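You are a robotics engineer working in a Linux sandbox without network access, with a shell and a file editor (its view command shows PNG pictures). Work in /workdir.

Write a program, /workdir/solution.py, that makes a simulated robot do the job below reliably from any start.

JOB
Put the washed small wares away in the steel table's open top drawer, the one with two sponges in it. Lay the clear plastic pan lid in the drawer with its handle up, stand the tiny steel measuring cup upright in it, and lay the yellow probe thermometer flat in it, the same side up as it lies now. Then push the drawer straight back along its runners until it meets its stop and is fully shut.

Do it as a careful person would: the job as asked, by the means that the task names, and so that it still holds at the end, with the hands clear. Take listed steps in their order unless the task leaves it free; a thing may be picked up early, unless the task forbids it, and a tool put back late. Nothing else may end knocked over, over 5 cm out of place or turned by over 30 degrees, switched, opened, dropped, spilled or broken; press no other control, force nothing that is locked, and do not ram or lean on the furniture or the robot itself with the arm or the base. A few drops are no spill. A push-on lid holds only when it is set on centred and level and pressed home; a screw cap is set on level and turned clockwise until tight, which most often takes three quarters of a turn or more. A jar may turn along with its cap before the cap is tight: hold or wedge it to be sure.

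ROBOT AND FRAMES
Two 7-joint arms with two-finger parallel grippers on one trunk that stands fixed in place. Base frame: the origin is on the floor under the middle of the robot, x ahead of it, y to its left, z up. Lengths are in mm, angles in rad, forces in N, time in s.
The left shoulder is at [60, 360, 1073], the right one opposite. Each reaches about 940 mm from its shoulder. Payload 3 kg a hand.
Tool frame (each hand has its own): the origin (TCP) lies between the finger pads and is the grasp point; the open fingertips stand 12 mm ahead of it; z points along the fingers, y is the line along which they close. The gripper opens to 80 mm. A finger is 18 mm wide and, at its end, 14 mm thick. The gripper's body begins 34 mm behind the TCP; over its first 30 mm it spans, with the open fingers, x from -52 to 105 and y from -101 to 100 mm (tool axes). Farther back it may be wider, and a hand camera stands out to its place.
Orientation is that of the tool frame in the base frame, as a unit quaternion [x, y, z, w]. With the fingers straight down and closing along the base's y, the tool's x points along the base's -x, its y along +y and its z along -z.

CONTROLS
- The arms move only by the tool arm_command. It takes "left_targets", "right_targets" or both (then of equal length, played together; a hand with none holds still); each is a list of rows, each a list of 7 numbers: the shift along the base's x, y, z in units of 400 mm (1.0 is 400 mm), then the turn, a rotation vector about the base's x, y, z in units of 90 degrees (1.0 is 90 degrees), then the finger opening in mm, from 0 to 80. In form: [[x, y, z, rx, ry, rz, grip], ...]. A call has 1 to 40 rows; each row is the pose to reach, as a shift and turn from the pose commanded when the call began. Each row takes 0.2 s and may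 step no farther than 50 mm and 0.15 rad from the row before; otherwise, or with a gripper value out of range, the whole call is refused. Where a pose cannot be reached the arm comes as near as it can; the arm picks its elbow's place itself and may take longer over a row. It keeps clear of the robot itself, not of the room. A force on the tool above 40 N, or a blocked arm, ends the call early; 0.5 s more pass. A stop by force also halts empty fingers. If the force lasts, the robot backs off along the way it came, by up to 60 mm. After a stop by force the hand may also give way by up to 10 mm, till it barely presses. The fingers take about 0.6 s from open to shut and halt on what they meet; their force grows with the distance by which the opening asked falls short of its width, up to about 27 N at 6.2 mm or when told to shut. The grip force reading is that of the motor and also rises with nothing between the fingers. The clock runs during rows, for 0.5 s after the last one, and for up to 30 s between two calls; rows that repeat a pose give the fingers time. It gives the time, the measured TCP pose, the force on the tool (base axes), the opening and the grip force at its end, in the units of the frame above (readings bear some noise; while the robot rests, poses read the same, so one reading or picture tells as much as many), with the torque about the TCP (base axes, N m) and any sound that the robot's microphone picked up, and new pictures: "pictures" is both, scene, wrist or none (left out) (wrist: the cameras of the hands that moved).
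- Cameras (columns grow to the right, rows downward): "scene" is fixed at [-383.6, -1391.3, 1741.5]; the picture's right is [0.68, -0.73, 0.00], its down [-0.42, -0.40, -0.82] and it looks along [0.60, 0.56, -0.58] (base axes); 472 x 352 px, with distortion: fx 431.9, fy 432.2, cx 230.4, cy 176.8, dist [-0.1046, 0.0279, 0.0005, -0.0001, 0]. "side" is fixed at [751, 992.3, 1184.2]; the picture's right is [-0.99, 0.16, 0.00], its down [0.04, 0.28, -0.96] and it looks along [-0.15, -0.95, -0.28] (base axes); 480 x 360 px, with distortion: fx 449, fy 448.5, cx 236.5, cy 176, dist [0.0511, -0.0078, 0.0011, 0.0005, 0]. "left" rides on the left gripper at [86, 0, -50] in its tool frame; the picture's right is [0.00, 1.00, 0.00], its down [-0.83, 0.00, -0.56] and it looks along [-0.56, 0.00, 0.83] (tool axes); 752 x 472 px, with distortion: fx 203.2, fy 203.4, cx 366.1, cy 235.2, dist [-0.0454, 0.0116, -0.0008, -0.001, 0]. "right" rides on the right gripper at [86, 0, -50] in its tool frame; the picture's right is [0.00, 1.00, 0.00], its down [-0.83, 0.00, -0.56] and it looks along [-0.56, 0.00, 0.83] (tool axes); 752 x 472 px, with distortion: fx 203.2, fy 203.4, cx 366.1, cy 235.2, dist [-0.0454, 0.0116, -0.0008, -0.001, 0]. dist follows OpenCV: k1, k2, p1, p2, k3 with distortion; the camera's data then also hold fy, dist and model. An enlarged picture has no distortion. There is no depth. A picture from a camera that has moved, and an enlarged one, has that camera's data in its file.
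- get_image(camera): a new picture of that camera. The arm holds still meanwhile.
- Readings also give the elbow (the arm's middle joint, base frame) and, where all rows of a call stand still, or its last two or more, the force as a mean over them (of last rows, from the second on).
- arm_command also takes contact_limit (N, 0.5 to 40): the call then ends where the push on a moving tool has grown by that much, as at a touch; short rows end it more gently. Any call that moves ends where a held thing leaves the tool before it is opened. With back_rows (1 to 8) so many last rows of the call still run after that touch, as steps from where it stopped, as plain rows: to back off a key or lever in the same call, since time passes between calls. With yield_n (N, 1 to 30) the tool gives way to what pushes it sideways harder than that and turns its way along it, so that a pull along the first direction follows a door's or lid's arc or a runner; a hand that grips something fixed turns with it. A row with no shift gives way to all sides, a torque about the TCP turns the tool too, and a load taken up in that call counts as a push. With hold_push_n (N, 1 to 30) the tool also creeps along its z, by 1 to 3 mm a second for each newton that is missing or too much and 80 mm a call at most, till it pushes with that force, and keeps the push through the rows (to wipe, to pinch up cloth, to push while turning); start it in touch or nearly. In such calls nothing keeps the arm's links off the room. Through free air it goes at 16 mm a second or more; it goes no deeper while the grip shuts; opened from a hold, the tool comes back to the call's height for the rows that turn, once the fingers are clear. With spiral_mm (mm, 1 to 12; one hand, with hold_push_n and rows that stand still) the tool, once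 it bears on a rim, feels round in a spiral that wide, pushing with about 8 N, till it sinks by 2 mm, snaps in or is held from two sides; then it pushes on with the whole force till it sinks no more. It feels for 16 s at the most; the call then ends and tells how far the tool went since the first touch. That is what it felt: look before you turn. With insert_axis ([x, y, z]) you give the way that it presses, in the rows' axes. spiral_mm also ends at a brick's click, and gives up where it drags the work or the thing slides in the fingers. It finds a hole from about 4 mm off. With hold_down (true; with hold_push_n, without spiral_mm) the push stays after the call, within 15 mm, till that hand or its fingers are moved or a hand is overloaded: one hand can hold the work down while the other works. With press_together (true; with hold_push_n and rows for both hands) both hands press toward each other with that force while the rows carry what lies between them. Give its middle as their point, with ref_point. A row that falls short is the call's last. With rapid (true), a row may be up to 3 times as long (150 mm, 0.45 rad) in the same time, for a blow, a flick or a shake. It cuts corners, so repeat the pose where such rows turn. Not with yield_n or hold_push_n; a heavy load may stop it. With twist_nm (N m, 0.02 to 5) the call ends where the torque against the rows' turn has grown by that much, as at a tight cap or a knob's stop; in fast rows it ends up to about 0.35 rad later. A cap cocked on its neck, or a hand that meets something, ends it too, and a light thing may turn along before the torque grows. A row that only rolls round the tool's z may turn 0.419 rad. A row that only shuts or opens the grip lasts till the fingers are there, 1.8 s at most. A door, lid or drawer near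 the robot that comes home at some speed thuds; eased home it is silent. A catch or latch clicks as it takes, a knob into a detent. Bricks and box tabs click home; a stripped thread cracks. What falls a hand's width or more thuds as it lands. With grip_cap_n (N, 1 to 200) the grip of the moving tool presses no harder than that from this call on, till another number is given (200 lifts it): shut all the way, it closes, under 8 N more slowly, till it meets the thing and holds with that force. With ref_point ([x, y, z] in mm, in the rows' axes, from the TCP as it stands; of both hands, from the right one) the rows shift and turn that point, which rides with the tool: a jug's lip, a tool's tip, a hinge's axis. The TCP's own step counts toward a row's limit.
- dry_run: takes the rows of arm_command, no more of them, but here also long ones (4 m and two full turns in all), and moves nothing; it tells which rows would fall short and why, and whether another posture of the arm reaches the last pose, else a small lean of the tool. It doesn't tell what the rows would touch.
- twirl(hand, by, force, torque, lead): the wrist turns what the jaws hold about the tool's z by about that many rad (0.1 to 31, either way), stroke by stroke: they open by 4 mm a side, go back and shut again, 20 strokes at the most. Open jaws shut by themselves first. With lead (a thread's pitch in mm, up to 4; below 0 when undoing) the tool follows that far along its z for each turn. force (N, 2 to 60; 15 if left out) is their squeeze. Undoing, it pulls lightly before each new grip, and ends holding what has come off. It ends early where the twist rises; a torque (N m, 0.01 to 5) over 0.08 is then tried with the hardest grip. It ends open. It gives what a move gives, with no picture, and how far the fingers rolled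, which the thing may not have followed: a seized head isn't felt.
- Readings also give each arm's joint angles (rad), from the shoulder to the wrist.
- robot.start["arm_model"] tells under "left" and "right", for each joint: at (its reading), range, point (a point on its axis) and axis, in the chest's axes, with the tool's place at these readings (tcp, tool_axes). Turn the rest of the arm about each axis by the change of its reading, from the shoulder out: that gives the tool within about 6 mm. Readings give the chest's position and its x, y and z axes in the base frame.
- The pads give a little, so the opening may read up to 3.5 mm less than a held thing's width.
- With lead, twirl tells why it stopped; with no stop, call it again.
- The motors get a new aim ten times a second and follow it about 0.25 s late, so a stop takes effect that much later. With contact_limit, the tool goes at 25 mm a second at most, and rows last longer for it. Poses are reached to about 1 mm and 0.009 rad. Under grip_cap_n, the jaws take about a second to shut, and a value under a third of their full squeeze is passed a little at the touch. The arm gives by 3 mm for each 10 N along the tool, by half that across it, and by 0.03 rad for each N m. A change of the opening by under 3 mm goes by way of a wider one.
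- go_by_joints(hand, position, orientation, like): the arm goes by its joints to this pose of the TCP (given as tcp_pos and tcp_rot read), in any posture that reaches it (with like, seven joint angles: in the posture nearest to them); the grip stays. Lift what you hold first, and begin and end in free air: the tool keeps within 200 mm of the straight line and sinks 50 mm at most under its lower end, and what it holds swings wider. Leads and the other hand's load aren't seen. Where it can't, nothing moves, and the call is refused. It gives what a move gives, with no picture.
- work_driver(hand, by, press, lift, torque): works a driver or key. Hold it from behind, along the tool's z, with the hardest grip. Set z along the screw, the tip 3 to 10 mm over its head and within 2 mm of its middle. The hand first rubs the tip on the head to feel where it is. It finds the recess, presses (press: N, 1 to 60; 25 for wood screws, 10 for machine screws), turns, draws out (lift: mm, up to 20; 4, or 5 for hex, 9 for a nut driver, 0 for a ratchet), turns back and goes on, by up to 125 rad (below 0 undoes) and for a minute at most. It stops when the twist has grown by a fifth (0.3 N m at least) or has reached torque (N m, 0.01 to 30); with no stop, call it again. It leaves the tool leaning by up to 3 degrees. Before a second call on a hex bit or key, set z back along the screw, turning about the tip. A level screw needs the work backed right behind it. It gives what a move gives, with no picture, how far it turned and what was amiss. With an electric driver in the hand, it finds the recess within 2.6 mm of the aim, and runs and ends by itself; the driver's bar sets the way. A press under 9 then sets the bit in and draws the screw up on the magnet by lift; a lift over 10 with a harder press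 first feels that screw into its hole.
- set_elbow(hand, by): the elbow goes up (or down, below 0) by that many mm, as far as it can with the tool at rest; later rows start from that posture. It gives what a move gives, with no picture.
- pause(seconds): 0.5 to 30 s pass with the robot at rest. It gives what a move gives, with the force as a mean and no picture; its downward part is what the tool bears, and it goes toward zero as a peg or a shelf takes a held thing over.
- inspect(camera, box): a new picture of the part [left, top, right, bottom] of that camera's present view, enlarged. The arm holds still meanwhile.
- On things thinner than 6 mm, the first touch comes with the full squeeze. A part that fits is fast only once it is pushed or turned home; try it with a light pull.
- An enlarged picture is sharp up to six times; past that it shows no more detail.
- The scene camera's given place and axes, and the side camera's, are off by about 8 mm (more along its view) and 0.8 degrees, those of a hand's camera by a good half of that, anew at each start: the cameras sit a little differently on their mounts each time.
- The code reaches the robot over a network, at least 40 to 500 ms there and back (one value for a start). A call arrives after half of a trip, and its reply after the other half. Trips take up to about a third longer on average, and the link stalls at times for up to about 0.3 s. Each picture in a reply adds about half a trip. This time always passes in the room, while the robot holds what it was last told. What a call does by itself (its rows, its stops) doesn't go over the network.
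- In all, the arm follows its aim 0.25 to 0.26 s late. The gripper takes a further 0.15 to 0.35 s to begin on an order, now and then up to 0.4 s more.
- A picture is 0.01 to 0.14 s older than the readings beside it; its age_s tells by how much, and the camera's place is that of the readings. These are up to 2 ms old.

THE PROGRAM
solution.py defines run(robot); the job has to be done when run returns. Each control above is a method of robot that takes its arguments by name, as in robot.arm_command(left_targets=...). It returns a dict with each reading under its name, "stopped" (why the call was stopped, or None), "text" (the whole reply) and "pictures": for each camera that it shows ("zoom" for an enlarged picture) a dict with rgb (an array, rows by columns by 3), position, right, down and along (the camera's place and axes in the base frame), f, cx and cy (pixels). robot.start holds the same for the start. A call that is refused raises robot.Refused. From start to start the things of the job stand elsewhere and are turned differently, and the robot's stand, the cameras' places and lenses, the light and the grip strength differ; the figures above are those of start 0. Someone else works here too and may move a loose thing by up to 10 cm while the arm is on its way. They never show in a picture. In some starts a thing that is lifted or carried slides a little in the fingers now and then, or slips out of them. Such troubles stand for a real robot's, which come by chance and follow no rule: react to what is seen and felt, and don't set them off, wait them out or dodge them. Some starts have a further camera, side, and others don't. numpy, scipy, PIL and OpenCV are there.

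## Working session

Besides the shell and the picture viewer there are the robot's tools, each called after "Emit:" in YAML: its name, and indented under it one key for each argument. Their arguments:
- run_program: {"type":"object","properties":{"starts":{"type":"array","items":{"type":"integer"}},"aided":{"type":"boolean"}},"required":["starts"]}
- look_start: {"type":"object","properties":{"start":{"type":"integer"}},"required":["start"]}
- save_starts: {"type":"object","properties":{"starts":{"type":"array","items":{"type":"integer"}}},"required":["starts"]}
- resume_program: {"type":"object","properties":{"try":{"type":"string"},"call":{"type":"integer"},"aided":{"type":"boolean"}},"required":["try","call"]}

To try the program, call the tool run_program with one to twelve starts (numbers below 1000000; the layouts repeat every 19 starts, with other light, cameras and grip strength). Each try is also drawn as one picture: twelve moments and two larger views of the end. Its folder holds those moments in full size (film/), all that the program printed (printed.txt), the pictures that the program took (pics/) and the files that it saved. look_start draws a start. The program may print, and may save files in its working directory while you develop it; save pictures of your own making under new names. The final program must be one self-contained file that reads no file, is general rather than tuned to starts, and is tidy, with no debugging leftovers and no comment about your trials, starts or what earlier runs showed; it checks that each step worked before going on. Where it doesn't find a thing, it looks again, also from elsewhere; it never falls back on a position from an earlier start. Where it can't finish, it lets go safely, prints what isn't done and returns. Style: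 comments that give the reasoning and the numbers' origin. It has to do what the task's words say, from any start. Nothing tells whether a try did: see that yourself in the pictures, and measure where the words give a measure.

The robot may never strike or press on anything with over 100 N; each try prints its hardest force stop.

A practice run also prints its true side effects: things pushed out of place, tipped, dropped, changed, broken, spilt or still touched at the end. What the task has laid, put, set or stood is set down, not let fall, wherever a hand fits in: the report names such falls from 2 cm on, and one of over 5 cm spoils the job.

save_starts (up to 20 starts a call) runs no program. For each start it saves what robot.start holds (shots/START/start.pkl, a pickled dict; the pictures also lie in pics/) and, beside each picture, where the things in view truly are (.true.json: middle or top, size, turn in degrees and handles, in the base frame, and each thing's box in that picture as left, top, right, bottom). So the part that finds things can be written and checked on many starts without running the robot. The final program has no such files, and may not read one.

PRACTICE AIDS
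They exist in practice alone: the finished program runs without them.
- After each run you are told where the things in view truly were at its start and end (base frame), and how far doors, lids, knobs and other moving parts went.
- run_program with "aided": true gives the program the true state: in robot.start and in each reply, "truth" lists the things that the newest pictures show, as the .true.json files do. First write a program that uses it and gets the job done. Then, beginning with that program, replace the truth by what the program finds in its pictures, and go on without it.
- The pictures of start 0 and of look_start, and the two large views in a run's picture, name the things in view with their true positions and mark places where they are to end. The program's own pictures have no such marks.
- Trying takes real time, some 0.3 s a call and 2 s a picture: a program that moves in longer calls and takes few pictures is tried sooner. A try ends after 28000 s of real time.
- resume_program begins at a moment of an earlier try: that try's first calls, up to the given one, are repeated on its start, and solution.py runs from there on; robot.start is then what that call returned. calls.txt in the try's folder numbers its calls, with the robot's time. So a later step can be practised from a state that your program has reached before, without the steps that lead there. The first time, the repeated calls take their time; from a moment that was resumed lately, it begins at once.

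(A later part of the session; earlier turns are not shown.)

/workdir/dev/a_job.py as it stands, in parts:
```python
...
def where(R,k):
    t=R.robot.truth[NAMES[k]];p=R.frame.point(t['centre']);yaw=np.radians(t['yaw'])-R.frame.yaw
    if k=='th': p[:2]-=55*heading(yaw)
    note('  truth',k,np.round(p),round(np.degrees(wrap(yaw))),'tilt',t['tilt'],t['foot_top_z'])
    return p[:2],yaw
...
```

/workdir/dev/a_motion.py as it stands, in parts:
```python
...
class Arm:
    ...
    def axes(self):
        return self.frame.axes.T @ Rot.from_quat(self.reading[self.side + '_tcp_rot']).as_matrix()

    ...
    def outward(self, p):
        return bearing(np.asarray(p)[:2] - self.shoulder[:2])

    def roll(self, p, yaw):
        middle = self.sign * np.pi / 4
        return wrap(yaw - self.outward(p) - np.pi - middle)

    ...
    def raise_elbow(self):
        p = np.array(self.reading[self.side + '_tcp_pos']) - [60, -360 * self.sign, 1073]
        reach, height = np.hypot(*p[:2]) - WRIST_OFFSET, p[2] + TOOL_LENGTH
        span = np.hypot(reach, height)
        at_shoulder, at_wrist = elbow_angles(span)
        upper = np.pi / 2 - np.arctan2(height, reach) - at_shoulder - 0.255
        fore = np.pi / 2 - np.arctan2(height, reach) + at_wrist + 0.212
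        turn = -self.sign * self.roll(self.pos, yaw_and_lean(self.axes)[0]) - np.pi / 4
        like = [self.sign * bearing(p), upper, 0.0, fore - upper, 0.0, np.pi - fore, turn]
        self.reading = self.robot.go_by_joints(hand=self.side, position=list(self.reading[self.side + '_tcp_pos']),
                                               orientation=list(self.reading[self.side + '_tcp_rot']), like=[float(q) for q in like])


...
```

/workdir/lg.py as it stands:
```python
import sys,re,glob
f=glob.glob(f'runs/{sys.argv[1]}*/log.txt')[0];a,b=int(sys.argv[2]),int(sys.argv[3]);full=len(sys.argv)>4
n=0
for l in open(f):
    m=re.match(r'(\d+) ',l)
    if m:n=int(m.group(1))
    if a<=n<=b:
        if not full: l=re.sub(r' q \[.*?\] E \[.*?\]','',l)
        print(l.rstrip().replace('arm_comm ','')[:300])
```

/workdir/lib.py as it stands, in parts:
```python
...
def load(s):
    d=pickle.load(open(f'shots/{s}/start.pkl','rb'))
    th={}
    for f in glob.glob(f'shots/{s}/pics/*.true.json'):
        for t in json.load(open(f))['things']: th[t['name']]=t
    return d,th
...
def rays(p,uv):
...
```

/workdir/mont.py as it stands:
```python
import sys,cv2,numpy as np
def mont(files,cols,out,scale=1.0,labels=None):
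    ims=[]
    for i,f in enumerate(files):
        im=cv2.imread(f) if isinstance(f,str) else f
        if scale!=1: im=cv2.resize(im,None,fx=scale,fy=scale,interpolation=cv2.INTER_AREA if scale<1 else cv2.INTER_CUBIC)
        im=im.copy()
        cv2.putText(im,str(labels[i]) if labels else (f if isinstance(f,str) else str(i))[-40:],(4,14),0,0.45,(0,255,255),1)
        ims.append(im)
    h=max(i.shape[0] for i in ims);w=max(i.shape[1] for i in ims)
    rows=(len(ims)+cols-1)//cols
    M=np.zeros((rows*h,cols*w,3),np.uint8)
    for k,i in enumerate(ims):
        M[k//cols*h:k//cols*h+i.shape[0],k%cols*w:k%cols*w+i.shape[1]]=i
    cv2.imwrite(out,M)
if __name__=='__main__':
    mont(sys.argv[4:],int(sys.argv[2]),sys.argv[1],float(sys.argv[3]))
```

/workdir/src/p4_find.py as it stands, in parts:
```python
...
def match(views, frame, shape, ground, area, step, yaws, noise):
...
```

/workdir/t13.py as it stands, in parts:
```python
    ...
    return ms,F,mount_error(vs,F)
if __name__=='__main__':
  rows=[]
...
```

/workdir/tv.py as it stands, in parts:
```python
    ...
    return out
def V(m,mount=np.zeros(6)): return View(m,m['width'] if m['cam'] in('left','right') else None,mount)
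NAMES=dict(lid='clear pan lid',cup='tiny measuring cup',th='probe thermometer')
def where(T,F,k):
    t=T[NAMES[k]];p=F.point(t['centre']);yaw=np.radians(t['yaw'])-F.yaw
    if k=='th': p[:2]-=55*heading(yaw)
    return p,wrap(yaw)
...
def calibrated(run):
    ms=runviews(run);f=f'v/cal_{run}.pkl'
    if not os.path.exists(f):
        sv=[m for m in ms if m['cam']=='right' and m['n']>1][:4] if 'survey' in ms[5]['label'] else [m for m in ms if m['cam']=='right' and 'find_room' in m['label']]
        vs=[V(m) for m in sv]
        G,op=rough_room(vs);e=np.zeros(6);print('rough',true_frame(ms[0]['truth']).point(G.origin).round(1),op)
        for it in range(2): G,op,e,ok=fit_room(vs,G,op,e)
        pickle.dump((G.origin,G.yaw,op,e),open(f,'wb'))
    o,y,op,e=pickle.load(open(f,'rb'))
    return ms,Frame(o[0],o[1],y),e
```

```bash
cd /workdir && cat > elb.py <<'EOF'
import re,sys,glob,numpy as np
for run in sys.argv[1:]:
    o=[]
    for l in open(glob.glob(f'runs/{run}*/log.txt')[0]):
        m=re.match(r'(\d+) \S+ (\S+) r (\S*) (\[.*?\]).* E (\[.*?\])',l)
        if not m: continue
        p=np.array(eval(m.group(4)))[:2]-[60,-360];e=np.array(eval(m.group(5)))-[60,-360,1073]
        side=(p[0]*e[1]-p[1]*e[0])/np.linalg.norm(p)
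        o.append(f"{m.group(1)}{'*' if 'go_by' in m.group(2) else m.group(3)[:1]}:{side:.0f}")
    print(run,*o)
EOF
python3 elb.py 009_start11 009_start15 009_start16; python3 lg.py 009_start15 76 100 | cut -c1-330; python3 lg.py 009_start16 72 90 | cut -c1-250
```

```text
009_start11 2s:-27 3s:-54 4s:-67 5s:-85 6s:-101 7s:29 8f:29 9f:39 10f:51 11f:54 12f:52 13f:50 14f:35 15p:27 16p:16 17p:55 18*:2 19p:3 20p:1 21p:-0 22p:1 23f:1 24s:3 25:-3 26:-2 27:1 28:3 29:3 30f:5 31f:-37 32f:-69 33f:-55 34f:-3 35f:-3 36s:-12 37s:-5 38s:0 39f:0 40s:2 41f:-1 42f:-306 43f:-306 44f:-302 45f:-308 46f:-307 47f:-307 48f:-305 49f:-305 50f:-305 51f:-305 52f:-308 53f:-307 54f:-307 55f:-304 56f:-304 57f:-306 58f:-305 59f:-302 60f:-302 61f:-304 62f:-303 63f:-302 64f:-305 65f:-305 66f:-304 67f:-303 68f:-306
009_start15 2s:21 3s:28 4s:11 5s:8 6s:-10 7s:0 8f:-3 9d:-1 10d:-1 11d:-2 12s:-2 13s:-2 14s:-2 15f:-2 16f:-3 17d:-4 18d:-6 19d:-9 20s:-9 21s:-8 22s:-13 23f:-12 24f:-12 25f:18 26f:17 27f:25 28f:26 29f:26 30f:23 31f:20 32p:32 33p:31 34p:3 35*:7 36p:15 37p:16 38p:14 39p:14 40f:13 41s:15 42:-16 43:-20 44:13 45:16 46:6 47f:3 48f:-6 49f:-11 50f:-12 51f:-15 52f:-15 53s:-12 54s:-15 55s:-23 56f:-16 57s:-19 58f:-19 59f:22 60f:23 61f:34 62f:34 63f:34 64f:30 65f:33 66p:31 67*:-1 68p:-2 69p:-3 70p:-0 71p:-7 72f:-7 73s:-4 74:-1 75f:-2 76f:-1 77f:-5 78f:2 79f:2 80f:-2 81f:-1 82p:-21 83*:-2 84p:-4 85p:-6 86p:-3 87p:-4 88f:-4 89s:-7 90:-5 91:-5 92:-51
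009_start16 2s:225 3s:187 4s:101 5s:53 6s:33 7s:-3 8f:-3 9f:72 10f:82 11f:85 12f:85 13f:80 14f:75 15p:72 16p:81 17p:126 18*:1 19p:-1 20p:4 21p:6 22p:6 23f:2 24s:5 25:-55 26:-58 27:7 28:11 29:5 30f:6 31f:6 32f:5 33f:4 34f:6 35f:7 36f:4 37p:14 38*:-0 39p:3 40p:0 41p:1 42p:3 43f:3 44s:0 45:2 46f:2 47d:-33 48d:-33 49d:-28 50d:-26 51s:-27 52s:-6 53s:-37 54f:-40 55f:-46 56f:-26 57f:-31 58f:-32 59f:-32 60f:-32 61f:-30 62p:-13 63*:-1 64p:-1 65p:-3 66p:3 67p:-0 68f:0 69s:3 70:1 71:4 72:-60
76 168.3 r fetch [649.8, -161.9, 1001.4] F [-0.2, 1.5, -0.6] w 79.7 0.0
77 170.2 r fetch [647.2, -157.6, 929.7] F [-0.4, 0.4, 0.2] w 64.8 0.2
   #   truth th [  69. -268.  889.] 70 tilt 0 [880.0, 898.0]
78 172.7 r fetch [653.0, -158.6, 897.9] F [0.5, 0.3, -0.2] w 64.8 0.1
   # th down None [3.81110788 1.08309414 1.9       ]
79 174.7 r fingers<fetch [652.9, -158.4, 897.8] F [-1.3, -0.1, 0.4] w 31.7 25.9
   # width 31.7
80 176.1 r fetch [649.4, -160.2, 920.1] F [0.0, 0.0, -1.7] w 31.7 26.0
81 177.4 r fetch [649.6, -161.8, 976.2] F [-0.4, -0.9, -1.5] w 31.7 25.6
   #   truth th [  69. -273.  967.] 70 tilt 0 [958.0, 976.0]
   # width 31.7
   # th spot (np.float64(21.923747226770146), array([-123.,  -88.,  641.]), np.float64(0.52359877559829 3.141592653589793
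82 182.7 r place [456.0, 21.6, 958.1] F [0.3, -0.3, 0.1] w 31.7 25.9
83 184.3 go_by_jo r raise_elbow<place [456.3, 21.8, 958.1] F [1.2, 0.0, -1.0] w 31.7 25.9
84 186.0 r place [456.3, 20.9, 787.8] F [0.0, 0.2, 0.7] w 31.7 25.9
   #   truth th [-121.  -86.  779.] -150 tilt 0 [769.0, 789.0]
85 188.0 r place [456.4, 18.7, 689.6] F [0.4, 0.6, -1.2] w 31.7 25.7
86 189.3 r place [458.0, 20.6, 651.7] F [1.1, 0.2, -0.4] w 31.7 25.7
87 191.7 r place [457.0, 20.2, 641.9] F [-0.5, -0.8, -0.2] w 31.7 25.9 stopped in row 8 (right hand): TOUCH
   # th set [-123.   -87.8  641.9] [-0.5 -0.8 -0.2] 31.7
   #   truth th [-120.  -86.  633.] -150 tilt 0 [624.0, 642.0]
88 193.5 r fingers<place [457.1, 20.3, 641.9] F [0.3, -0.5, 0.3] w 45.5 0.0
89 194.8 r shift<place [457.3, 19.4, 672.2] F [0.5, -0.6, 0.3] w 45.5 0.1
   #   truth th [-120.  -86.  633.] -150 tilt 0 [624.0, 642.0]
90 196.2 r  [457.2, 20.1, 760.3] F [1.0, -0.3, -0.7] w 45.5 0.1
91 198.3 r  [457.7, 19.9, 973.6] F [0.1, 0.9, 1.1] w 79.7 0.0
92 201.1 r  [480.7, -342.1, 1157.2] F [0.5, -0.3, 0.0] w 79.7 0.1
93 204.0 l  [220.1, 166.8, 998.2] F [-0.6, 0.4, -0.6] w 0.0 18.9
94 205.0 l  [221.4, 165.6, 992.2] F [-0.1, -0.1, -0.1] w 0.0 18.3 left hand out of reach, approached as far as the arm can: row 1 (row 1: joint 2, 4 at its end (1 is at the shoulder); short by 36.0 mm and 0.0 rad)
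95 207.1 l  [224.3, 164.9, 985.1] F [0.6, 0.3, -0.2] w 0.0 18.5 left hand out of reach, approached as far as the arm can: row 5 (row 5: joint 2, 4 at its end (1 is at the shoulder); short by 4.0 mm and 0.0 rad)
96 208.9 l  [229.1, 163.3, 974.4] F [0.0, 0.5, -0.3] w 0.0 18.1 left hand out of reach, approached as far as the arm can: row 5 (row 5: joint 2, 4 at its end (1 is at the shoulder); short by 4.0 mm and 0.0 rad)
97 210.9 l  [235.2, 161.1, 960.6] F [0.8, -0.2, 0.5] w 0.0 18.3 left hand out of reach, approached as far as the arm can: row 6 (row 6: joint 2, 4 at its end (1 is at the shoulder); short by 4.0 mm and 0.0 rad)
98 212.0 l  [236.6, 161.2, 957.8] F [-0.8, 0.4, -0.1] w 0.0 18.6
   # touch [-343.4   53.2  957.8] [-0.8  0.4 -0.1]
99 213.2 l  [242.9, 160.6, 952.4] F [-0.2, 0.7, 0.7] w 0.0 18.5 left hand out of reach, approached as far as the arm can: row 2 (row 2: joint 2, 4 at its end (1 is at the shoulder); short by 8.0 mm and 0.035 rad)
100 216.1 l  [304.1, 161.7, 903.4] F [0.5, -0.4, -0.5] w 0.0 18.6
   # [-275.9   53.7  903.4] [ 0.5 -0.4 -0.5]
72 160.2 r  [379.4, -367.4, 1145.5] F [0.1, 0.5, -0.5] w 80.0 0.1
73 163.0 l  [471.0, 89.6, 999.0] F [-0.2, 1.1, -0.4] w 0.1 17.1
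74 164.8 l  [472.8, 89.3, 801.6] F [-0.3, -0.6, -0.2] w 0.1 16.7
75 167.5 l  [489.7, 73.0, 800.8] F [-0.8, 0.2, 0.4] w 0.1 16.3 stopped in row 10 (left hand): TOUCH
   # touch [-335.68226151  -59.60910165  800.8       ] [-0.70710678 -0.42426407  0.4       ]
76 172.6 l  [608.6, -45.4, 794.0] F [-1.6, 1.2, -3.4] w 0.1 16.7
77 173.8 l  [614.5, -51.1, 797.0] F [-1.1, 1.2, -2.3] w 0.1 16.9 left hand out of reach, approached as far as the arm can: row 2 (row 2: joint 6 at its end (1 is at the shoulder); short by 8.0 mm and 0.035 rad)
   # [-159.68338367  -59.11412691  797.        ] [-1.6263456   0.07071068 -2.3       ]
78 178.3 l  [714.7, -152.2, 769.5] F [-2.7, 2.0, -0.4] w 0.1 16.3
   # [-17.34278862 -59.75052301 769.5       ] [-3.32340187 -0.49497475 -0.4       ]
79 183.1 l shift [719.2, -157.5, 768.4] F [0.7, -0.5, -0.2] w 0.1 16.3 stopped in row 21 (left hand): TOUCH
   # [-10.41314216 -60.31620844 768.4       ] [ 0.84852814  0.14142136 -0.2       ]
80 185.5 l shift [679.1, -118.0, 785.9] F [-0.9, 0.3, -0.2] w 0.1 17.0 left hand out of reach, approached as far as the arm can: row 4 (row 4: joint 6 at its end (1 is at the shoulder); short by 12.0 mm and 0.0 rad)
81 188.0 l  [583.6, -20.8, 999.6] F [0.2, 0.4, 0.1] w 79.4 0.0
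```

```bash
cd /workdir && python3 lg.py 009_start16 73 81 f | grep -v '#' | sed 's/F .* q/q/' | cut -c1-150; python3 lg.py 009_start16 1 1 f | cut -c1-250;  python3 -c "
import pickle
d=pickle.load(open('shots/16/start.pkl','rb'))
for s in ('left','right'): print([j['range'] for j in d['arm_model'][s]['joints']] if 'joints' in d['arm_model'][s] else d['arm_model'][s])
import lib,numpy as np
for s in range(19):
    d,T=lib.load(s);print(s,d['left_tcp_pos'],d['left_tcp_rot'],np.round(d['left_elbow']),'|',d['right_tcp_pos'],d['right_tcp_rot'],np.round(d['right_elbow']))
" | cut -c1-400
```

```text
73 163.0 l  [471.0, 89.6, 999.0] q [0.77, -0.15, -0.2, 2.5, 0.02, 0.6, -0.22] E [95.2, 347.3, 1393.8]
74 164.8 l  [472.8, 89.3, 801.6] q [0.63, 0.37, 0.01, 2.5, 0.43, 0.07, -0.58] E [213.8, 246.8, 1338.3]
75 167.5 l  [489.7, 73.0, 800.8] q [0.66, 0.41, -0.02, 2.43, 0.4, 0.11, -0.54] E [219.2, 236.4, 1328.2] stopped in row 10 (left hand): TOUCH
76 172.6 l  [608.6, -45.4, 794.0] q [0.18, 0.93, 0.51, 2.03, 0.16, -0.56, -0.62] E [344.1, 265.9, 1202.9]
77 173.8 l  [614.5, -51.1, 797.0] q [0.32, 0.9, 0.32, 2.0, -0.04, -0.57, -0.32] E [333.7, 243.8, 1205.0] left hand out of reach, approached as far as 
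78 178.3 l  [714.7, -152.2, 769.5] q [0.41, 1.36, 0.38, 1.24, -0.14, -0.43, -0.33] E [345.4, 201.7, 1062.9]
79 183.1 l shift [719.2, -157.5, 768.4] q [0.42, 1.39, 0.38, 1.19, -0.14, -0.41, -0.33] E [343.7, 200.2, 1056.3] stopped in row 21 (left hand): TOUCH
80 185.5 l shift [679.1, -118.0, 785.9] q [0.25, 1.24, 0.54, 1.57, -0.03, -0.57, -0.58] E [358.9, 238.1, 1106.6] left hand out of reach, approached as
81 188.0 l  [583.6, -20.8, 999.6] q [0.84, 0.37, -0.23, 1.77, 0.09, 1.01, -0.22] E [198.8, 231.6, 1340.9]
1 3.9 l  [330.1, 430.0, 1200.8] F [0.3, -0.1, 0.1] w 80.0 0.1 q [0.18, -0.94, -0.27, 2.48, -0.22, 1.58, 0.31] E [-142.5, 416.6, 1325.3]
{'at': [0.5414, 0.30072, 0.08465, 1.46381, -0.02548, 1.37794, 0.6271], 'range': [[-2.86234, 2.86234], [-1.72788, 1.72788], [-2.86234, 2.86234], [0.10472, 3.03687], [-2.86234, 2.86234], [-0.57596, 3.12414], [-3.64774, 2.07694]], 'point': [[60.0, 360.0, 0.0], [60.0, 360.0, 0.0], [140.2, 311.8, 301.8], [203.9, 265.3, 277.5], [523.1, 36.6, 284.9], [523.1, 36.6, 284.9], [594.4, -15.0, 177.9]], 'axis': 
{'at': [-1.39173, -0.43214, -0.03927, 2.34834, -0.01798, 1.22522, -1.42052], 'range': [[-2.86234, 2.86234], [-1.72788, 1.72788], [-2.86234, 2.86234], [0.10472, 3.03687], [-2.86234, 2.86234], [-0.57596, 3.12414], [-3.64774, 2.07694]], 'point': [[60.0, -360.0, 0.0], [60.0, -360.0, 0.0], [36.4, -229.8, 287.0], [46.6, -304.0, 321.5], [103.0, -689.2, 269.0], [103.0, -689.2, 269.0], [116.1, -776.2, 161.
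0 [333.4, -39.3, 1150.0] [0.0, 1.0, 0.0, 0.0] [  56.  349. 1397.] | [345.0, -512.9, 1184.0] [0.0, 1.0, 0.0, 0.0] [ -87. -303. 1359.]
1 [476.1, -93.4, 1104.3] [0.0, 1.0, 0.0, 0.0] [ 154.  261. 1369.] | [404.1, -461.1, 1181.7] [0.0, 1.0, 0.0, 0.0] [ -63. -341. 1376.]
2 [582.7, 27.8, 1173.4] [0.0, 1.0, 0.0, 0.0] [ 178.  286. 1370.] | [439.2, -361.7, 1107.5] [0.0, 1.0, 0.0, 0.0] [ -35. -369. 1383.]
3 [485.0, -19.5, 1149.9] [0.0, 1.0, 0.0, 0.0] [ 126.  300. 1388.] | [402.0, -430.7, 1139.0] [0.0, 1.0, 0.0, 0.0] [ -70. -346. 1370.]
4 [332.7, 44.5, 1129.7] [0.0, 1.0, 0.0, 0.0] [   9.  393. 1392.] | [458.6, -413.1, 1127.5] [0.0, 1.0, 0.0, 0.0] [ -12. -354. 1392.]
5 [485.1, -0.5, 1171.9] [0.0, 1.0, 0.0, 0.0] [ 115.  309. 1385.] | [421.3, -390.0, 1114.7] [0.0, 1.0, 0.0, 0.0] [ -51. -358. 1379.]
6 [484.3, -29.2, 1169.7] [0.0, 1.0, 0.0, 0.0] [ 133.  295. 1383.] | [436.2, -461.6, 1157.2] [0.0, 1.0, 0.0, 0.0] [ -30. -343. 1386.]
7 [332.7, -46.2, 1131.5] [0.0, 1.0, 0.0, 0.0] [  58.  345. 1399.] | [410.7, -465.4, 1136.4] [0.0, 1.0, 0.0, 0.0] [ -51. -333. 1381.]
8 [548.1, 203.1, 1162.4] [0.0, 1.0, 0.0, 0.0] [  87.  346. 1397.] | [467.9, -224.3, 1171.8] [0.0, 1.0, 0.0, 0.0] [   7. -360. 1395.]
9 [484.7, -20.4, 1200.3] [0.0, 1.0, 0.0, 0.0] [ 128.  301. 1387.] | [427.5, -450.4, 1159.3] [0.0, 1.0, 0.0, 0.0] [ -39. -341. 1382.]
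10 [333.2, 43.1, 1157.9] [0.0, 1.0, 0.0, 0.0] [   4.  390. 1390.] | [450.7, -417.8, 1159.3] [0.0, 1.0, 0.0, 0.0] [ -26. -354. 1389.]
11 [666.6, 164.9, 1132.2] [0.0, 1.0, 0.0, 0.0] [ 210.  316. 1358.] | [475.6, -283.1, 1167.2] [0.0, 1.0, 0.0, 0.0] [   0. -356. 1394.]
12 [484.0, -35.0, 1192.5] [0.0, 1.0, 0.0, 0.0] [ 133.  291. 1382.] | [463.9, -459.2, 1106.8] [0.0, 1.0, 0.0, 0.0] [   2. -347. 1394.]
13 [484.8, -14.9, 1187.4] [0.0, 1.0, 0.0, 0.0] [ 124.  303. 1386.] | [467.6, -473.0, 1138.8] [0.0, 1.0, 0.0, 0.0] [   6. -349. 1394.]
14 [600.5, 31.2, 1205.0] [0.0, 1.0, 0.0, 0.0] [ 193.  280. 1360.] | [386.6, -405.2, 1109.5] [0.0, 1.0, 0.0, 0.0] [ -88. -348. 1360.]
15 [606.1, 225.2, 1152.9] [0.0, 1.0, 0.0, 0.0] [ 140.  340. 1391.] | [504.7, -340.4, 1139.3] [0.0, 1.0, -0.001, 0.0] [  28. -363. 1398.]
16 [594.5, -14.8, 1150.8] [0.0, 1.0, 0.0, 0.0] [ 204.  265. 1350.] | [116.0, -776.2, 1135.0] [0.001, 1.0, 0.0, 0.0] [  46. -304. 1392.]
17 [516.5, 34.0, 1124.0] [0.0, 1.0, 0.0, 0.0] [ 127.  308. 1388.] | [409.5, -465.2, 1110.2] [0.0, 1.0, 0.0, 0.0] [ -47. -334. 1380.]
18 [579.7, 112.0, 1117.2] [0.0, 1.0, 0.0, 0.0] [ 150.  315. 1387.] | [500.4, -282.2, 1143.3] [0.0, 1.0, 0.0, 0.0] [  30. -359. 1398.]
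```

```bash
cd /workdir && grep -l dry_run dev/*.py runs/*/solution.py; grep -h -i -m3 -A3 "dry\|would" runs/00[3-6]*/printed.txt | cut -c1-400 | head -20; cat runs/009_start16/calls.txt | head -5 | cut -c1-200
```

```text
runs/003_start5/solution.py
right hand would fall short: row 1 (row 1: joint 2, 7 at its end (1 is at the shoulder); short by 1.0 mm and 0.244 rad; another posture of the arm reaches the last pose)
right t 8.3 to [ 500. -600. 1150.] err [ 0.1 -0.3  0.2] [ 0.001 -0.001 -0.003] None [-0.298, -0.188, -0.188, 2.073, -0.035, 1.253, 1.101] [75.1, -380.6, 1398.5] [0.2, 0.5, -0.1] 79.9
right t 11.4 to [ 500. -600. 1150.] err [-0.4 -0.5  0.1] [0.002 0.    0.001] None [-1.672, -0.398, 1.025, 2.061, 0.351, 1.312, 2.063] [138.8, -284.8, 1382.9] [-0.6, 0.9, 0.2] 79.9
right t 13.6 to [ 500. -600. 1150.] err [-0.3 -0.7 -0.7] [-0.    -0.002  0.138] None [-2.642, -1.723, 0.806, 1.937, 1.428, 2.337, 2.068] [371.8, -257.8, 1083.0] [-0.2, 0.6, 0.3] 79.9
1 3.9 s arm_command
2 8.5 s arm_command
3 11.8 s arm_command
4 15.0 s arm_command
5 18.6 s arm_command
```

```bash
cd /workdir && rm src/p*.py && cat > src/p1_geom.py <<'EOF'
"""Put the pan lid, the measuring cup and the thermometer into the open drawer, then shut it.

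The drawer is known by its two sponges. Its edges give the room frame in which everything is
planned: the origin lies on the floor under the table's front edge, on the drawer's middle
line; u runs along the runners into the table, v to the left, z up. Lengths are in mm.

The right hand, on whose side the things lie, carries them. It grips from above, since only
an upright hand fits into the drawer; what lies too far off for that is first brought nearer
with the hand leaning outward. Sizes of the furniture and of the things were measured once,
in pictures and by touch. Where they all are is found anew in the hand cameras' pictures.
"""
from collections import namedtuple

import cv2
import numpy as np
from scipy.ndimage import maximum_filter1d, uniform_filter1d
from scipy.optimize import least_squares
from scipy.spatial.transform import Rotation

# ---------------------------------------------------------------- the furniture

TABLE_Z, BOARD_Z, DRAWER_Z = 880.0, 840.0, 625.0  # table top, drainboard, the drawer's floor
WALL_TOP, PANEL_TOP = 793.0, 823.0                # the drawer's walls and its front panel
SPONGE_TOP = DRAWER_Z + 32
WALL_V = 249.5     # the top of a side wall, from the drawer's middle line
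EDGE_U = 3.0       # the bright streak on the table's rounded front edge
PANEL_U = 17.0     # the middle of the front panel's top when the drawer is shut

# area is (u from, u to, v from, v to); the camera is aimed at the lookouts one after another.
Surface = namedtuple('Surface', 'z area lookouts')
TABLE = Surface(TABLE_Z, (0, 560, -290, 260), ((240, -100), (70, -170), (300, 80)))
BOARD = Surface(BOARD_Z, (135, 700, -965, -440), ((400, -690), (250, -590), (400, -830)))
DRAWER = Surface(DRAWER_Z, (-400, 130, -247, 247), ((-125, -122), (-150, 20), (-190, -160)))

TRAVEL_Z = 965.0   # at this TCP height even the held lid passes 20 mm over the cup's rim


class Setback(Exception):
    """A step did not go as planned; the text says what was seen or felt."""


# ---------------------------------------------------------------- geometry

UP = np.array([0.0, 0.0, 1.0])


def unit(vector):
    return vector / np.linalg.norm(vector, axis=-1, keepdims=True)


def distance(a, b):
    return np.linalg.norm(np.subtract(a, b), axis=-1)


def heading(angle):
    return np.stack([np.cos(angle), np.sin(angle)], -1)


def bearing(vector):
    return np.arctan2(vector[..., 1], vector[..., 0])


def wrap(angle):
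    return (angle + np.pi) % (2 * np.pi) - np.pi


def turned(angle):
    return Rotation.from_rotvec(angle * UP).as_matrix()


def at(place, z):
    """The point (or points) over a place at height z."""
    return np.insert(np.asarray(place, float)[..., :2], 2, z, axis=-1)


def around(place, reach):
    return (place[0] - reach, place[0] + reach, place[1] - reach, place[1] + reach)


def widened(area, by):
    return np.add(area, [-by, by, -by, by])


class Frame:
    """A frame on the floor, given by its place and its turn in the robot's base frame."""

    def __init__(self, x=0.0, y=0.0, yaw=0.0):
        self.origin, self.yaw, self.axes = np.array([x, y, 0.0]), yaw, turned(yaw)

    def from_base(self, point):
        return (np.asarray(point, float) - self.origin) @ self.axes

    def to_base(self, point):
        return np.asarray(point, float) @ self.axes.T + self.origin


class Grid:
    """Evenly spaced places over an area; the first index runs along u, the second along v."""

    def __init__(self, area, step):
        self.step = step
        ticks = [np.arange(low, high + step / 2, step) for low, high in (area[:2], area[2:])]
        self.places = np.stack(np.meshgrid(*ticks, indexing='ij'), -1)

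    def place(self, index):
        return self.places[0, 0] + self.step * np.asarray(index, float)
EOF
cat > src/p2_view.py <<'EOF'


# ---------------------------------------------------------------- pictures

# A hand camera's place and its right, down and along axes in the tool frame, as specified.
CAMERA_PLACE = np.array([86.0, 0.0, -50.0])
CAMERA_AXES = np.array([[0, 1, 0], [-0.83, 0, -0.56], [-0.56, 0, 0.83]]).T
MOUNT_SPREAD = np.repeat([4.5, 0.008], 3)  # how far (mm, rad) it is said to sit off that

Patch = namedtuple('Patch', 'centroid middle yaw length width whole')


class View:
    """A hand camera's picture, which can be redrawn as a level plane seen from above."""

    def __init__(self, picture, opening, mount_error=(0.0,) * 6):
        self.picture = picture
        self.remount(mount_error)
        # The room is mostly bare steel, so its near-grey pixels give the colour cast.
        rgb = np.asarray(picture['rgb'], np.float32)
        high = rgb.max(2)
        steel = rgb[(rgb.min(2) > 0.65 * high) & (high > 70) & (high < 235)]
        self.rgb = rgb / np.median(steel / steel.mean(1, keepdims=True), 0) if len(steel) else rgb
        # The hand fills the lowest rows. The fingers are blanked with 5 mm to spare.
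        self.usable = np.ones(high.shape, np.float32)
        self.usable[385:] = 0
        for side in (-1, 1):
            finger = np.array([(x, side * (opening / 2 + y), z) for x in (-14, 14)
                               for y, z in ((-5, 17), (18, 17), (-5, -34), (40, -34))])
            outline = self.pixels((finger - CAMERA_PLACE) @ CAMERA_AXES).astype(np.int32)
            cv2.fillConvexPoly(self.usable, cv2.convexHull(outline), 0)

    def remount(self, error):
        """Correct the camera's given pose by a shift and a turn in its own axes."""
        given = np.array([self.picture[name] for name in ('right', 'down', 'along')], float).T
        self.place = np.array(self.picture['position'], float) + given @ error[:3]
        self.axes = given @ Rotation.from_rotvec(error[3:]).as_matrix()

    def ray(self, frame, points):
        return (frame.to_base(points) - self.place) @ self.axes

    def hit(self, frame, ray, z):
        ray = self.axes @ ray
        return frame.from_base(self.place + ray * (z - self.place[2]) / ray[2])[:2]

    def pixels(self, rays):
        p = self.picture
        k1, k2, p1, p2, k3 = p.get('dist', np.zeros(5))
        depth = np.maximum(rays[..., 2], 1e-3)
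        x, y = rays[..., 0] / depth, rays[..., 1] / depth
        r2 = x * x + y * y
        radial = 1 + r2 * (k1 + r2 * (k2 + r2 * k3))
        column = p['cx'] + p['f'] * (x * radial + 2 * p1 * x * y + p2 * (r2 + 2 * x * x))
        row = p['cy'] + p.get('fy', p['f']) * (y * radial + 2 * p2 * x * y + p1 * (r2 + 2 * y * y))
        # The lens formula holds only up to the picture's corners.
        outside = r2 > 1.3 * (p['cx'] ** 2 + p['cy'] ** 2) / p['f'] ** 2
        return np.where(outside[..., None], -99, np.stack([column, row], -1)).astype(np.float32)

    def top(self, frame, grid, z):
        """The colours over the grid at height z, and which of its cells the camera sees."""
        source = self.pixels(self.ray(frame, at(grid.places, z)))
        rgb = cv2.remap(self.rgb, source, None, cv2.INTER_LINEAR, borderMode=cv2.BORDER_REPLICATE)
        return rgb, cv2.remap(self.usable, source, None, cv2.INTER_LINEAR) > 0.99


def grown(mask, cells):
    return cv2.dilate(mask.astype(np.uint8), np.ones((2 * cells + 1,) * 2, np.uint8)) > 0


def patches(tint, strong, seen, grid):
    """Coloured patches; each ends where its tint has fallen to half, however sharp the picture."""
    found = []
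    count, labels = cv2.connectedComponents(grown(strong & seen, int(4 / grid.step)).astype(np.uint8))
    for near in (labels == label for label in range(1, count)):
        core = near & strong
        if core.sum() * grid.step ** 2 > 400:
            cells = np.argwhere(near & (tint > 0.5 * np.median(tint[core]))).astype(np.float32)
            middle, sides, angle = cv2.minAreaRect(cells)
            width, length = (np.sort(sides) + 1) * grid.step
            yaw = np.radians(angle + 90 * (sides[1] > sides[0]))
            found.append(Patch(grid.place(cells.mean(0)), grid.place(middle), yaw, length, width, seen[near].all()))
    return found


def edge_field(rgb, seen, grain):
    """For each cell, the direction of the edge there, as a vector at twice its normal's angle.

    Doubling the angle makes light and dark lines look alike, and any edge well above the
    grain (grey levels a cell) counts as 1: steel and clear plastic change with every view.
    """
    smooth = cv2.GaussianBlur(rgb, (0, 0), 0.8)
    du, dv = (cv2.Sobel(smooth, cv2.CV_32F, 1 - k, k, scale=1 / 8) for k in (1, 0))
    tensor = np.dstack([part.mean(2) for part in (du * du - dv * dv, 2 * du * dv, du * du + dv * dv)])
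    tensor = cv2.GaussianBlur(tensor * seen[..., None], (0, 0), 1.2)
    return tensor[..., :2] / (tensor[..., 2:] + grain ** 2)
EOF
cat > src/p3_room.py <<'EOF'


# ---------------------------------------------------------------- finding the drawer

def find_sponges(view, frame, area, step):
    """The sponges' tops: green and 100 x 60 mm, which the green pail is not."""
    grid = Grid(area, step)
    rgb, seen = view.top(frame, grid, SPONGE_TOP)
    green = rgb[..., 1] - np.maximum(rgb[..., 0], rgb[..., 2])
    return [patch for patch in patches(green, green > 0.06 * rgb.sum(2) + 4, seen, grid)
            if patch.whole and 85 < patch.length < 120 and 45 < patch.width < 78]


def sponge_pair(views):
    """The base-frame place between two sponges that lie within a drawer's width, or None."""
    for view in views:
        found = [patch.middle for patch in find_sponges(view, Frame(), (0, 1200, -900, 900), 3)]
        if len(found) == 2 and distance(*found) < 2 * WALL_V:
            return np.mean(found, 0)
    return None


def likely_yaws(views, middle):
    """Directions in which the drawer may run: along the commonest edges, away from the robot."""
    votes = np.zeros(90)
    for view in views:
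        field = edge_field(*view.top(Frame(), Grid(around(middle, 450), 4), WALL_TOP), 4.0)
        degrees = np.rint(np.degrees(bearing(field) / 2)).astype(int) % 90
        votes += np.bincount(degrees.ravel(), (field ** 2).sum(2).ravel() ** 2, 90)
    votes = sum(np.roll(votes, k) * (3 - abs(k)) for k in range(-2, 3))
    peaks = np.flatnonzero((votes >= np.roll(votes, 1)) & (votes > np.roll(votes, -1)))
    yaws = np.radians(np.add.outer(peaks[np.argsort(-votes[peaks])][:2], [0, 90, 180, 270])).ravel()
    return yaws[heading(yaws) @ middle > 0]


def streaks(view, frame, across, limits, span, z, flank):
    """For each mm along the axis `across`, how well (up to 1) a bright line shows there.

    The line lies at height z, covers `span` of the other axis and is lighter than what lies
    `flank` mm to both sides, as the top of a steel wall is.
    """
    limits = (limits[0] - flank, limits[1] + flank)
    rgb, seen = view.top(frame, Grid((*span, *limits) if across else (*limits, *span), 1.0), z)
    white = cv2.GaussianBlur(np.moveaxis(rgb.min(2), across, 0), (0, 0), flank / 5)
    seen = np.moveaxis(seen, across, 0)
    rise = white[flank:-flank] - np.maximum(white[:-2 * flank], white[2 * flank:])
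    return (np.tanh(rise / 40) * (seen[:-2 * flank] & seen[2 * flank:])).mean(1)


def rough_room(views, middle):
    """The room frame and how far the drawer is drawn out, to about 10 mm, from its sponges."""
    def scan(frame, *line):
        # The views disagree by some 8 mm either way until the camera's mount is known.
        return np.mean([maximum_filter1d(streaks(view, frame, *line), 17) for view in views], 0)

    def peak(values, first):
        values = uniform_filter1d(values, 11)
        return values.max(), first + values.argmax()

    guesses = []
    for yaw in likely_yaws(views, middle):
        frame = Frame(*middle, yaw)
        walls, apart = scan(frame, 1, (-470, 470), (-60, 60), WALL_TOP, 8), int(2 * WALL_V)
        wall_score, v = peak(np.minimum(walls[:-apart], walls[apart:]), WALL_V - 470)
        edge_score, edge = peak(scan(frame, 0, (0, 420), (v - 200, v + 200), TABLE_Z, 10), 0)
        panel_score, panel = peak(scan(frame, 0, (-450, -30), (v - 200, v + 200), PANEL_TOP, 16), -450)
        origin = frame.to_base([edge - EDGE_U, v, 0])
        guesses.append((wall_score + edge_score + panel_score, Frame(*origin[:2], yaw), edge - EDGE_U + PANEL_U - panel))
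    return max(guesses, key=lambda guess: guess[0])[1:]


def fit_room(views, frame, drawn_out, mount_error):
    """Refine the frame, the drawer's travel and the camera's mount error together.

    The views are rolled against each other, so a mount error moves the drawer's lines and the
    sponges differently in each. Also tells whether the lines agree with the result.
    """
    along_u, along_v = np.linspace(60 - drawn_out, -30, 4), np.linspace(-240, 240, 7)
    # axis across it, place when shut, whether it moves with the drawer, pieces, height, flank
    lines = ((1, WALL_V, 0, along_u, WALL_TOP, 7), (1, -WALL_V, 0, along_u, WALL_TOP, 7),
             (0, EDGE_U, 0, along_v, TABLE_Z, 9), (0, PANEL_U, 1, along_v, PANEL_TOP, 16))
    marks, sponges = [], []
    for view in views:
        view.remount(mount_error)
        for across, place, moves, cuts, z, flank in lines:
            first = place - moves * drawn_out - 20
            for span in zip(cuts, cuts[1:]):
                profile = streaks(view, frame, across, (first, first + 40), span, z, flank)
                if profile.max() > 0.3:
                    crest = first + np.flatnonzero(profile > 0.8 * profile.max()).mean()
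                    point = at((np.mean(span), crest) if across else (crest, np.mean(span)), z)
                    marks.append((view, view.ray(frame, point), z, across, place, moves))
        for patch in find_sponges(view, frame, (-drawn_out, 60, -280, 280), 1.0):
            sponges.append((view, view.ray(frame, at(patch.centroid, SPONGE_TOP)), patch.centroid))
    twins = [(i, j) for i in range(len(sponges)) for j in range(i) if distance(sponges[i][2], sponges[j][2]) < 35]

    def misfit(x):
        room = Frame(*x[:3])
        for view in views:
            view.remount(x[4:])
        off_line = [view.hit(room, ray, z)[across] - place + moves * x[3] for view, ray, z, across, place, moves in marks]
        tops = [view.hit(room, ray, SPONGE_TOP) for view, ray, _ in sponges]
        return np.concatenate([off_line, *(tops[i] - tops[j] for i, j in twins), x[4:] / MOUNT_SPREAD])

    fit = least_squares(misfit, [*frame.origin[:2], frame.yaw, drawn_out, *mount_error], loss='soft_l1',
                        x_scale=[4.5, 4.5, 0.008, 4.5, *MOUNT_SPREAD])
    # Good marks scatter by about 1 mm; the views together hold some 45 of them.
    agreeing = [mark[2:] for mark, off in zip(marks, fit.fun) if abs(off) < 3]
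    sound = len(set(agreeing)) == len(lines) and len(agreeing) > max(20, 0.7 * len(marks))
    return Frame(*fit.x[:3]), fit.x[3], fit.x[4:], sound
EOF
cat > src/p4_find.py <<'EOF'


# ---------------------------------------------------------------- finding the things

# score is the share of the outline that shows; display_up is told for the thermometer only.
Sighting = namedtuple('Sighting', 'place yaw surface score display_up', defaults=[None])


def rounded_outline(half_length, half_width, rounding, spacing):
    """Rows of x, y and the normal's angle around a rectangle with round corners."""
    rows = []
    for quarter, (a, b) in enumerate([(half_length, half_width), (half_width, half_length)] * 2):
        side = [(a, y, 0.0) for y in np.arange(rounding - b, b - rounding, spacing)]
        corner = [(*(rounding * (heading(t) - 1) + (a, b)), t) for t in np.arange(0, np.pi / 2, spacing / rounding)]
        rows.append(np.array(side + corner) @ turned(quarter * np.pi / 2).T + quarter * np.pi / 2 * UP)
    return np.vstack(rows)


# A shape lists outlines, each with its height over the surface and its share of the score.
LID_SHAPE = ((14, 0.40, rounded_outline(88, 81.5, 20, 3)),       # flange
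             (3, 0.35, rounded_outline(84, 77.5, 17, 3)),        # plate
             (20, 0.25, rounded_outline(27, 4.5, 4.5, 2)))       # handle, along the long side
CUP_SHAPE = ((40, 1.0, rounded_outline(29.3, 29.3, 29.3, 1)),)   # rim; the foot is narrower
THERMOMETER_SHAPE = ((14, 0.5, rounded_outline(50, 16, 6, 2)),   # body
                     (9, 0.5, np.array([(x, 0, np.pi / 2) for x in range(58, 140, 2)])))  # probe


def match(view, frame, shape, surface, area, step, yaws, grain, colourless=False):
    """The place in the area and the turn at which the shape lies best on the picture's edges."""
    pad = int(max(np.hypot(*outline[:, :2].T).max() for *_, outline in shape) / step) + 2
    grid = Grid(widened(area, pad * step), step)
    fields = []
    for height, *_ in shape:
        rgb, seen = view.top(frame, grid, surface.z + height)
        if colourless:  # else the two sponges, side by side, would pass for a lid
            seen &= ~grown(np.ptp(rgb, axis=2) > 0.3 * rgb.max(2) + 8, int(9 / step))
        fields.append(edge_field(rgb, seen, grain))
    found = []
    for yaw in yaws:
        score = 0
        for field, (_, share, outline) in zip(fields, shape):
            stencil = np.zeros((2 * pad + 1, 2 * pad + 1, 2), np.float32)
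            cells = np.rint(outline[:, :2] @ turned(yaw)[:2, :2].T / step).astype(int) + pad
            np.add.at(stencil, tuple(cells.T), heading(2 * (outline[:, 2] + yaw)) * share / len(outline))
            score = score + cv2.matchTemplate(field, stencil, cv2.TM_CCORR)
        best = np.unravel_index(score.argmax(), score.shape)
        found.append(Sighting(grid.place(np.add(best, pad)), yaw, surface, score[best]))
    return max(found, key=lambda sighting: sighting.score)


def find_lid(view, frame, surface, area):
    rough = match(view, frame, LID_SHAPE, surface, area, 3.0, np.radians(np.arange(0, 180, 4)), 1.2, True)
    # The lid is nearly square, so the fine look tries it both ways.
    yaws = rough.yaw + np.radians([quarter + k for quarter in (0, 90) for k in range(-4, 5)])
    return match(view, frame, LID_SHAPE, surface, around(rough.place, 12), 1.0, yaws, 0.8, True)


def find_cup(view, frame, surface, area):
    rough = match(view, frame, CUP_SHAPE, surface, area, 2.0, [0.0], 4.0)
    return match(view, frame, CUP_SHAPE, surface, around(rough.place, 6), 1.0, [0.0], 2.5)


def yellowness(rgb):
    tint = rgb[..., :2].min(-1) - rgb[..., 2]
    return tint, tint > 0.25 * rgb.max(-1) + 15  # the body has 0.4 to 0.8, the brush's bristles less


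def find_thermometer(view, frame, surface, area):
    """Its place is the middle of the 100 x 32 mm yellow body; its yaw points along the probe."""
    grid = Grid(widened(area, 70), 1.5)
    rgb, seen = view.top(frame, grid, surface.z + 11)
    found = [Sighting(np.full(2, np.inf), 0.0, surface, 0.0)]
    for patch in patches(*yellowness(rgb), seen, grid):
        if 85 < patch.length < 130 and 24 < patch.width < 62:  # seen aslant, its side adds to it
            yaws = patch.yaw + np.radians([end + k for end in (0, 180) for k in range(-5, 6)])
            best = match(view, frame, THERMOMETER_SHAPE, surface, around(patch.middle, 5), 1.0, yaws, 2.5)
            body = Frame(*frame.to_base(at(best.place, 0))[:2], frame.yaw + best.yaw)
            window, _ = view.top(body, Grid((-20, 20, -6, 6), 1.0), surface.z + 18)
            found.append(best._replace(display_up=yellowness(window)[1].mean() < 0.5))
    return max(found, key=lambda sighting: sighting.score)


# sure: a score that nothing else in the room reaches. held: the jaws' reading on the thing.
# The grip heights leave the fingertips (12 mm past the TCP) 4 mm over what lies below them;
# the cup is taken by its rim, where it is widest. plan: discs (along its yaw, radius) that
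# cover the thing as seen from above.
Thing = namedtuple('Thing', 'name home find sure height grip_height grip_offset opening release held plan')
LID = Thing('pan lid', BOARD, find_lid, sure=0.55, height=14, grip_height=23, grip_offset=10,
            opening=50, release=50, held=9.3, plan=((-12, 86), (12, 86)))
CUP = Thing('measuring cup', TABLE, find_cup, sure=0.68, height=40, grip_height=35, grip_offset=0,
            opening=80, release=80, held=58.0, plan=((0, 30),))
THERMOMETER = Thing('thermometer', TABLE, find_thermometer, sure=0.5, height=18, grip_height=16, grip_offset=0,
                    opening=65, release=46, held=31.5,
                    plan=(*((x, 17) for x in range(-34, 35, 17)), *((x, 4) for x in range(60, 161, 10))))
EOF
sed -i 's/F\.point(/F.from_base(/g; s/\.point(G/.from_base(G/' tv.py
python3 - <<'EOF'
s=open('/workdir/tv.py').read()
s=s.replace("def V(m,mount=np.zeros(6)): return View(m,m['width'] if m['cam'] in('left','right') else None,mount)","def V(m,mount=np.zeros(6)): return View(m,m['width'],mount)")
s=s.replace("G,op=rough_room(vs)","G,op=rough_room(vs,sponge_pair(vs))").replace("p[1-4]_","p[1-6]_").replace("['truth']).point(","['truth']).from_base(")
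open('/workdir/tv.py','w').write(s)
EOF
rm v/cal_*; cat > t17.py <<'EOF'
from tv import *
SURF={840:BOARD,880:TABLE,625:DRAWER}
def ground_of(k,m):
    t=m['truth'][NAMES[k]];z=t['foot_top_z'][0]
    for g in SURF:
        if abs(z-g)<2.5: return g
if __name__=='__main__':
 for k,T in (('lid',LID),('cup',CUP),('th',THERMOMETER)):
  if k not in sys.argv[1]: continue
  for run in sys.argv[2:]:
    ms,F,e=calibrated(run);o=[];neg=[]
    for m in ms[3:]:
        if m['cam']!='right': continue
        g=ground_of(k,m);v=V(m,e);p,y=where(m['truth'],F,k)
        vis=g and v.top(F,Grid(around(p,80 if k=='lid' else 25),5),p[2])[1].mean()>0.7 and np.linalg.norm(F.from_base(v.place)-p)<560 and NAMES[k] in m['fresh']
        if vis and (g!=625 or -300<F.from_base(v.place)[0]<-20):
            s=T.find(v,F,SURF[g],SURF[g].area);d=s.place-p[:2]
            o.append(f"{m['n']}:{str(g)[:2]}:{s.score:.2f}({d[0]:.0f},{d[1]:.0f}"+(f",{np.degrees(wrap(2*(s.yaw-y))/2):.0f})" if k=='lid' else f",{np.degrees(wrap(s.yaw-y)):.0f}{'' if s.display_up else ' DOWN'})" if k=='th' else ')'))
        if m['n']%3==0:
          for g2 in SURF:
            if g2!=g and (g or m['width']>70): neg.append((round(float(T.find(v,F,SURF[g2],SURF[g2].area).score),2),m['n'],g2))
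    print(k,run,*o,'| neg',sorted(neg)[-3:])
EOF
(python3 t17.py lid 007_start5 009_start11 009_start15 009_start16 > v/o1.txt &  sleep 8; python3 t17.py cup,th 007_start5 009_start11 009_start15 009_start16 > v/o2.txt; wait); cat v/o1.txt v/o2.txt
```

```text
rough [4.4 5.2 0. ] 335.0
lid 007_start5 9:84:0.91(-2,2,0) 10:84:0.31(-97,-54,13) 11:84:0.70(-2,1,-2) 12:84:0.94(-1,0,0) 13:84:0.73(0,0,1) 16:62:0.72(-2,-1,1) 17:62:0.71(-1,-2,0) 18:62:0.36(-123,236,-4) 26:62:0.35(75,2,-80) 27:62:0.62(-1,-4,-2) 28:62:0.77(0,-1,0) 34:62:0.80(-1,1,0) 35:62:0.53(2,1,0) 36:62:0.63(0,-0,0) 37:62:0.39(38,242,-90) | neg [(0.37, 6, 625), (0.37, 30, 880), (0.41, 9, 625)]
lid 009_start11 9:84:0.80(-2,0,-1) 10:84:0.65(0,0,0) 11:84:0.57(-1,0,-1) 15:62:0.70(-2,-0,-2) 16:62:0.75(1,1,1) 17:62:0.88(-2,0,1) | neg [(0.42, 30, 880), (0.44, 24, 880), (0.44, 27, 880)]
lid 009_start15 9:84:0.69(-4,1,0) 10:84:0.41(-85,104,-45) 11:84:0.59(-1,-2,-2) 12:84:0.38(-66,-110,-74) 13:84:0.57(-7,-1,-2) 14:84:0.92(5,-2,-1) 15:84:0.72(2,-2,-1) 19:62:0.73(1,-2,-1) 20:62:0.70(4,-5,-3) 21:62:0.92(-1,-5,0) 29:62:0.60(-2,-6,-2) 32:62:0.92(-2,-4,0) 40:62:0.36(-225,234,-90) | neg [(0.31, 27, 880), (0.38, 33, 880), (0.39, 6, 625)]
lid 009_start16 9:84:0.93(-2,-0,-1) 10:84:0.75(-1,2,-0) 11:84:0.55(7,5,-2) 13:62:0.75(1,-2,-0) 14:62:0.55(-3,2,-0) 15:62:0.62(3,1,-0) 16:62:0.80(1,0,-2) 17:62:0.79(3,-2,-0) 21:62:0.91(-0,-1,-2) 23:62:0.66(2,-2,-1) 24:62:0.80(-1,-2,-2) 30:62:0.91(1,0,-1) 32:62:0.62(2,-1,2) 33:62:0.88(1,-1,-0) 34:62:0.77(1,-2,2) | neg [(0.25, 27, 880), (0.27, 6, 625), (0.38, 9, 625)]
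cup 007_start5 8:88:0.78(2,1) 19:88:0.87(-0,-0) 20:88:0.91(-1,-1) 21:88:0.49(-27,205) 22:88:0.93(-3,-1) 23:88:0.85(3,1) 24:88:0.79(6,3) 27:62:0.89(-2,-4) 28:62:0.92(-2,1) 34:62:0.92(-1,0) 35:62:0.93(-4,4) 36:62:0.92(-2,-2) 37:62:0.94(-2,0) | neg [(0.46, 18, 625), (0.51, 15, 625), (0.56, 33, 880)]
rough [-2.8  3.9  0. ] 324.0
cup 009_start11 8:88:0.82(4,1) 18:88:0.88(-1,-2) 19:88:0.94(-1,1) 20:88:0.43(-3,3) | neg [(0.44, 15, 625), (0.55, 21, 625), (0.62, 18, 625)]
rough [  0.8 -12.    0. ] 331.0
cup 009_start15 8:88:0.85(-7,-3) 22:88:0.89(-4,0) 23:88:0.93(-4,-3) 24:88:0.51(-8,-4) 25:88:0.94(-5,-3) 26:88:0.87(4,1) 27:88:0.80(8,2) 30:62:0.50(9,-0) 31:62:0.83(5,-1) 32:62:0.92(1,-0) 36:62:0.94(-2,-1) 37:62:0.31(2,-77) 38:62:0.50(53,-127) 39:62:0.91(-0,-1) 40:62:0.92(-2,-0) | neg [(0.44, 18, 625), (0.44, 21, 625), (0.45, 12, 840)]
rough [-4.3 -4.   0. ] 320.0
cup 009_start16 4:88:0.71(8,-0) 5:88:0.81(8,3) 8:88:0.89(-2,-0) 18:88:0.87(2,4) 19:88:0.87(2,4) 22:62:0.58(6,1) 23:62:0.75(2,0) 24:62:0.93(-3,-1) 30:62:0.42(-95,-211) 33:62:0.62(2,0) 34:62:0.87(-3,-1) | neg [(0.44, 6, 625), (0.46, 15, 625), (0.46, 27, 880)]
th 007_start5 8:88:0.88(-2,-2,1) 22:88:0.88(-3,0,1) 23:88:0.86(-0,3,0) 29:88:0.93(-1,-2,0) 30:88:0.95(-1,-2,-2) 31:88:0.93(-1,0,0) 32:88:0.89(-3,3,0) | neg [(0.0, 27, 840), (0.0, 30, 625), (0.0, 30, 840)]
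th 009_start11 4:88:0.69(7,4,0) 5:88:0.72(3,3,-3) 7:88:0.86(2,1,-1) 8:88:0.86(0,-2,2) 17:88:0.39(4,2,-2) 18:88:0.52(-2,-2,0) 21:88:0.83(-2,-3,2) | neg [(0.0, 30, 840), (0.0, 33, 625), (0.0, 33, 840)]
th 009_start15 4:88:0.44(4,-9,-3) 5:88:0.44(5,-7,177) 7:88:0.56(-0,-10,1) 22:88:0.90(-7,1,-0) 25:88:0.90(-9,-2,-0) 32:88:0.00(inf,inf,-71 DOWN) 33:88:0.93(-0,2,-0) 34:88:0.83(3,8,-1) 38:62:0.84(-7,-5,-2) 39:62:0.94(-2,-2,-3) 40:62:0.96(1,-1,-1) | neg [(0.0, 39, 840), (0.0, 39, 880), (0.09, 27, 625)]
th 009_start16 8:88:0.88(0,1,-3) 18:88:0.42(3,5,-0) 19:88:0.26(6,7,4) 20:88:0.00(inf,inf,39 DOWN) 25:88:0.58(-2,1,2) 26:88:0.64(-2,0,0) 27:88:0.87(-1,3,-1) 28:88:0.82(-2,3,0) 32:62:0.00(inf,inf,151 DOWN) 33:62:0.91(-1,1,-1) 34:62:0.95(0,1,-1) | neg [(0.0, 27, 840), (0.0, 33, 840), (0.0, 33, 880)]
```

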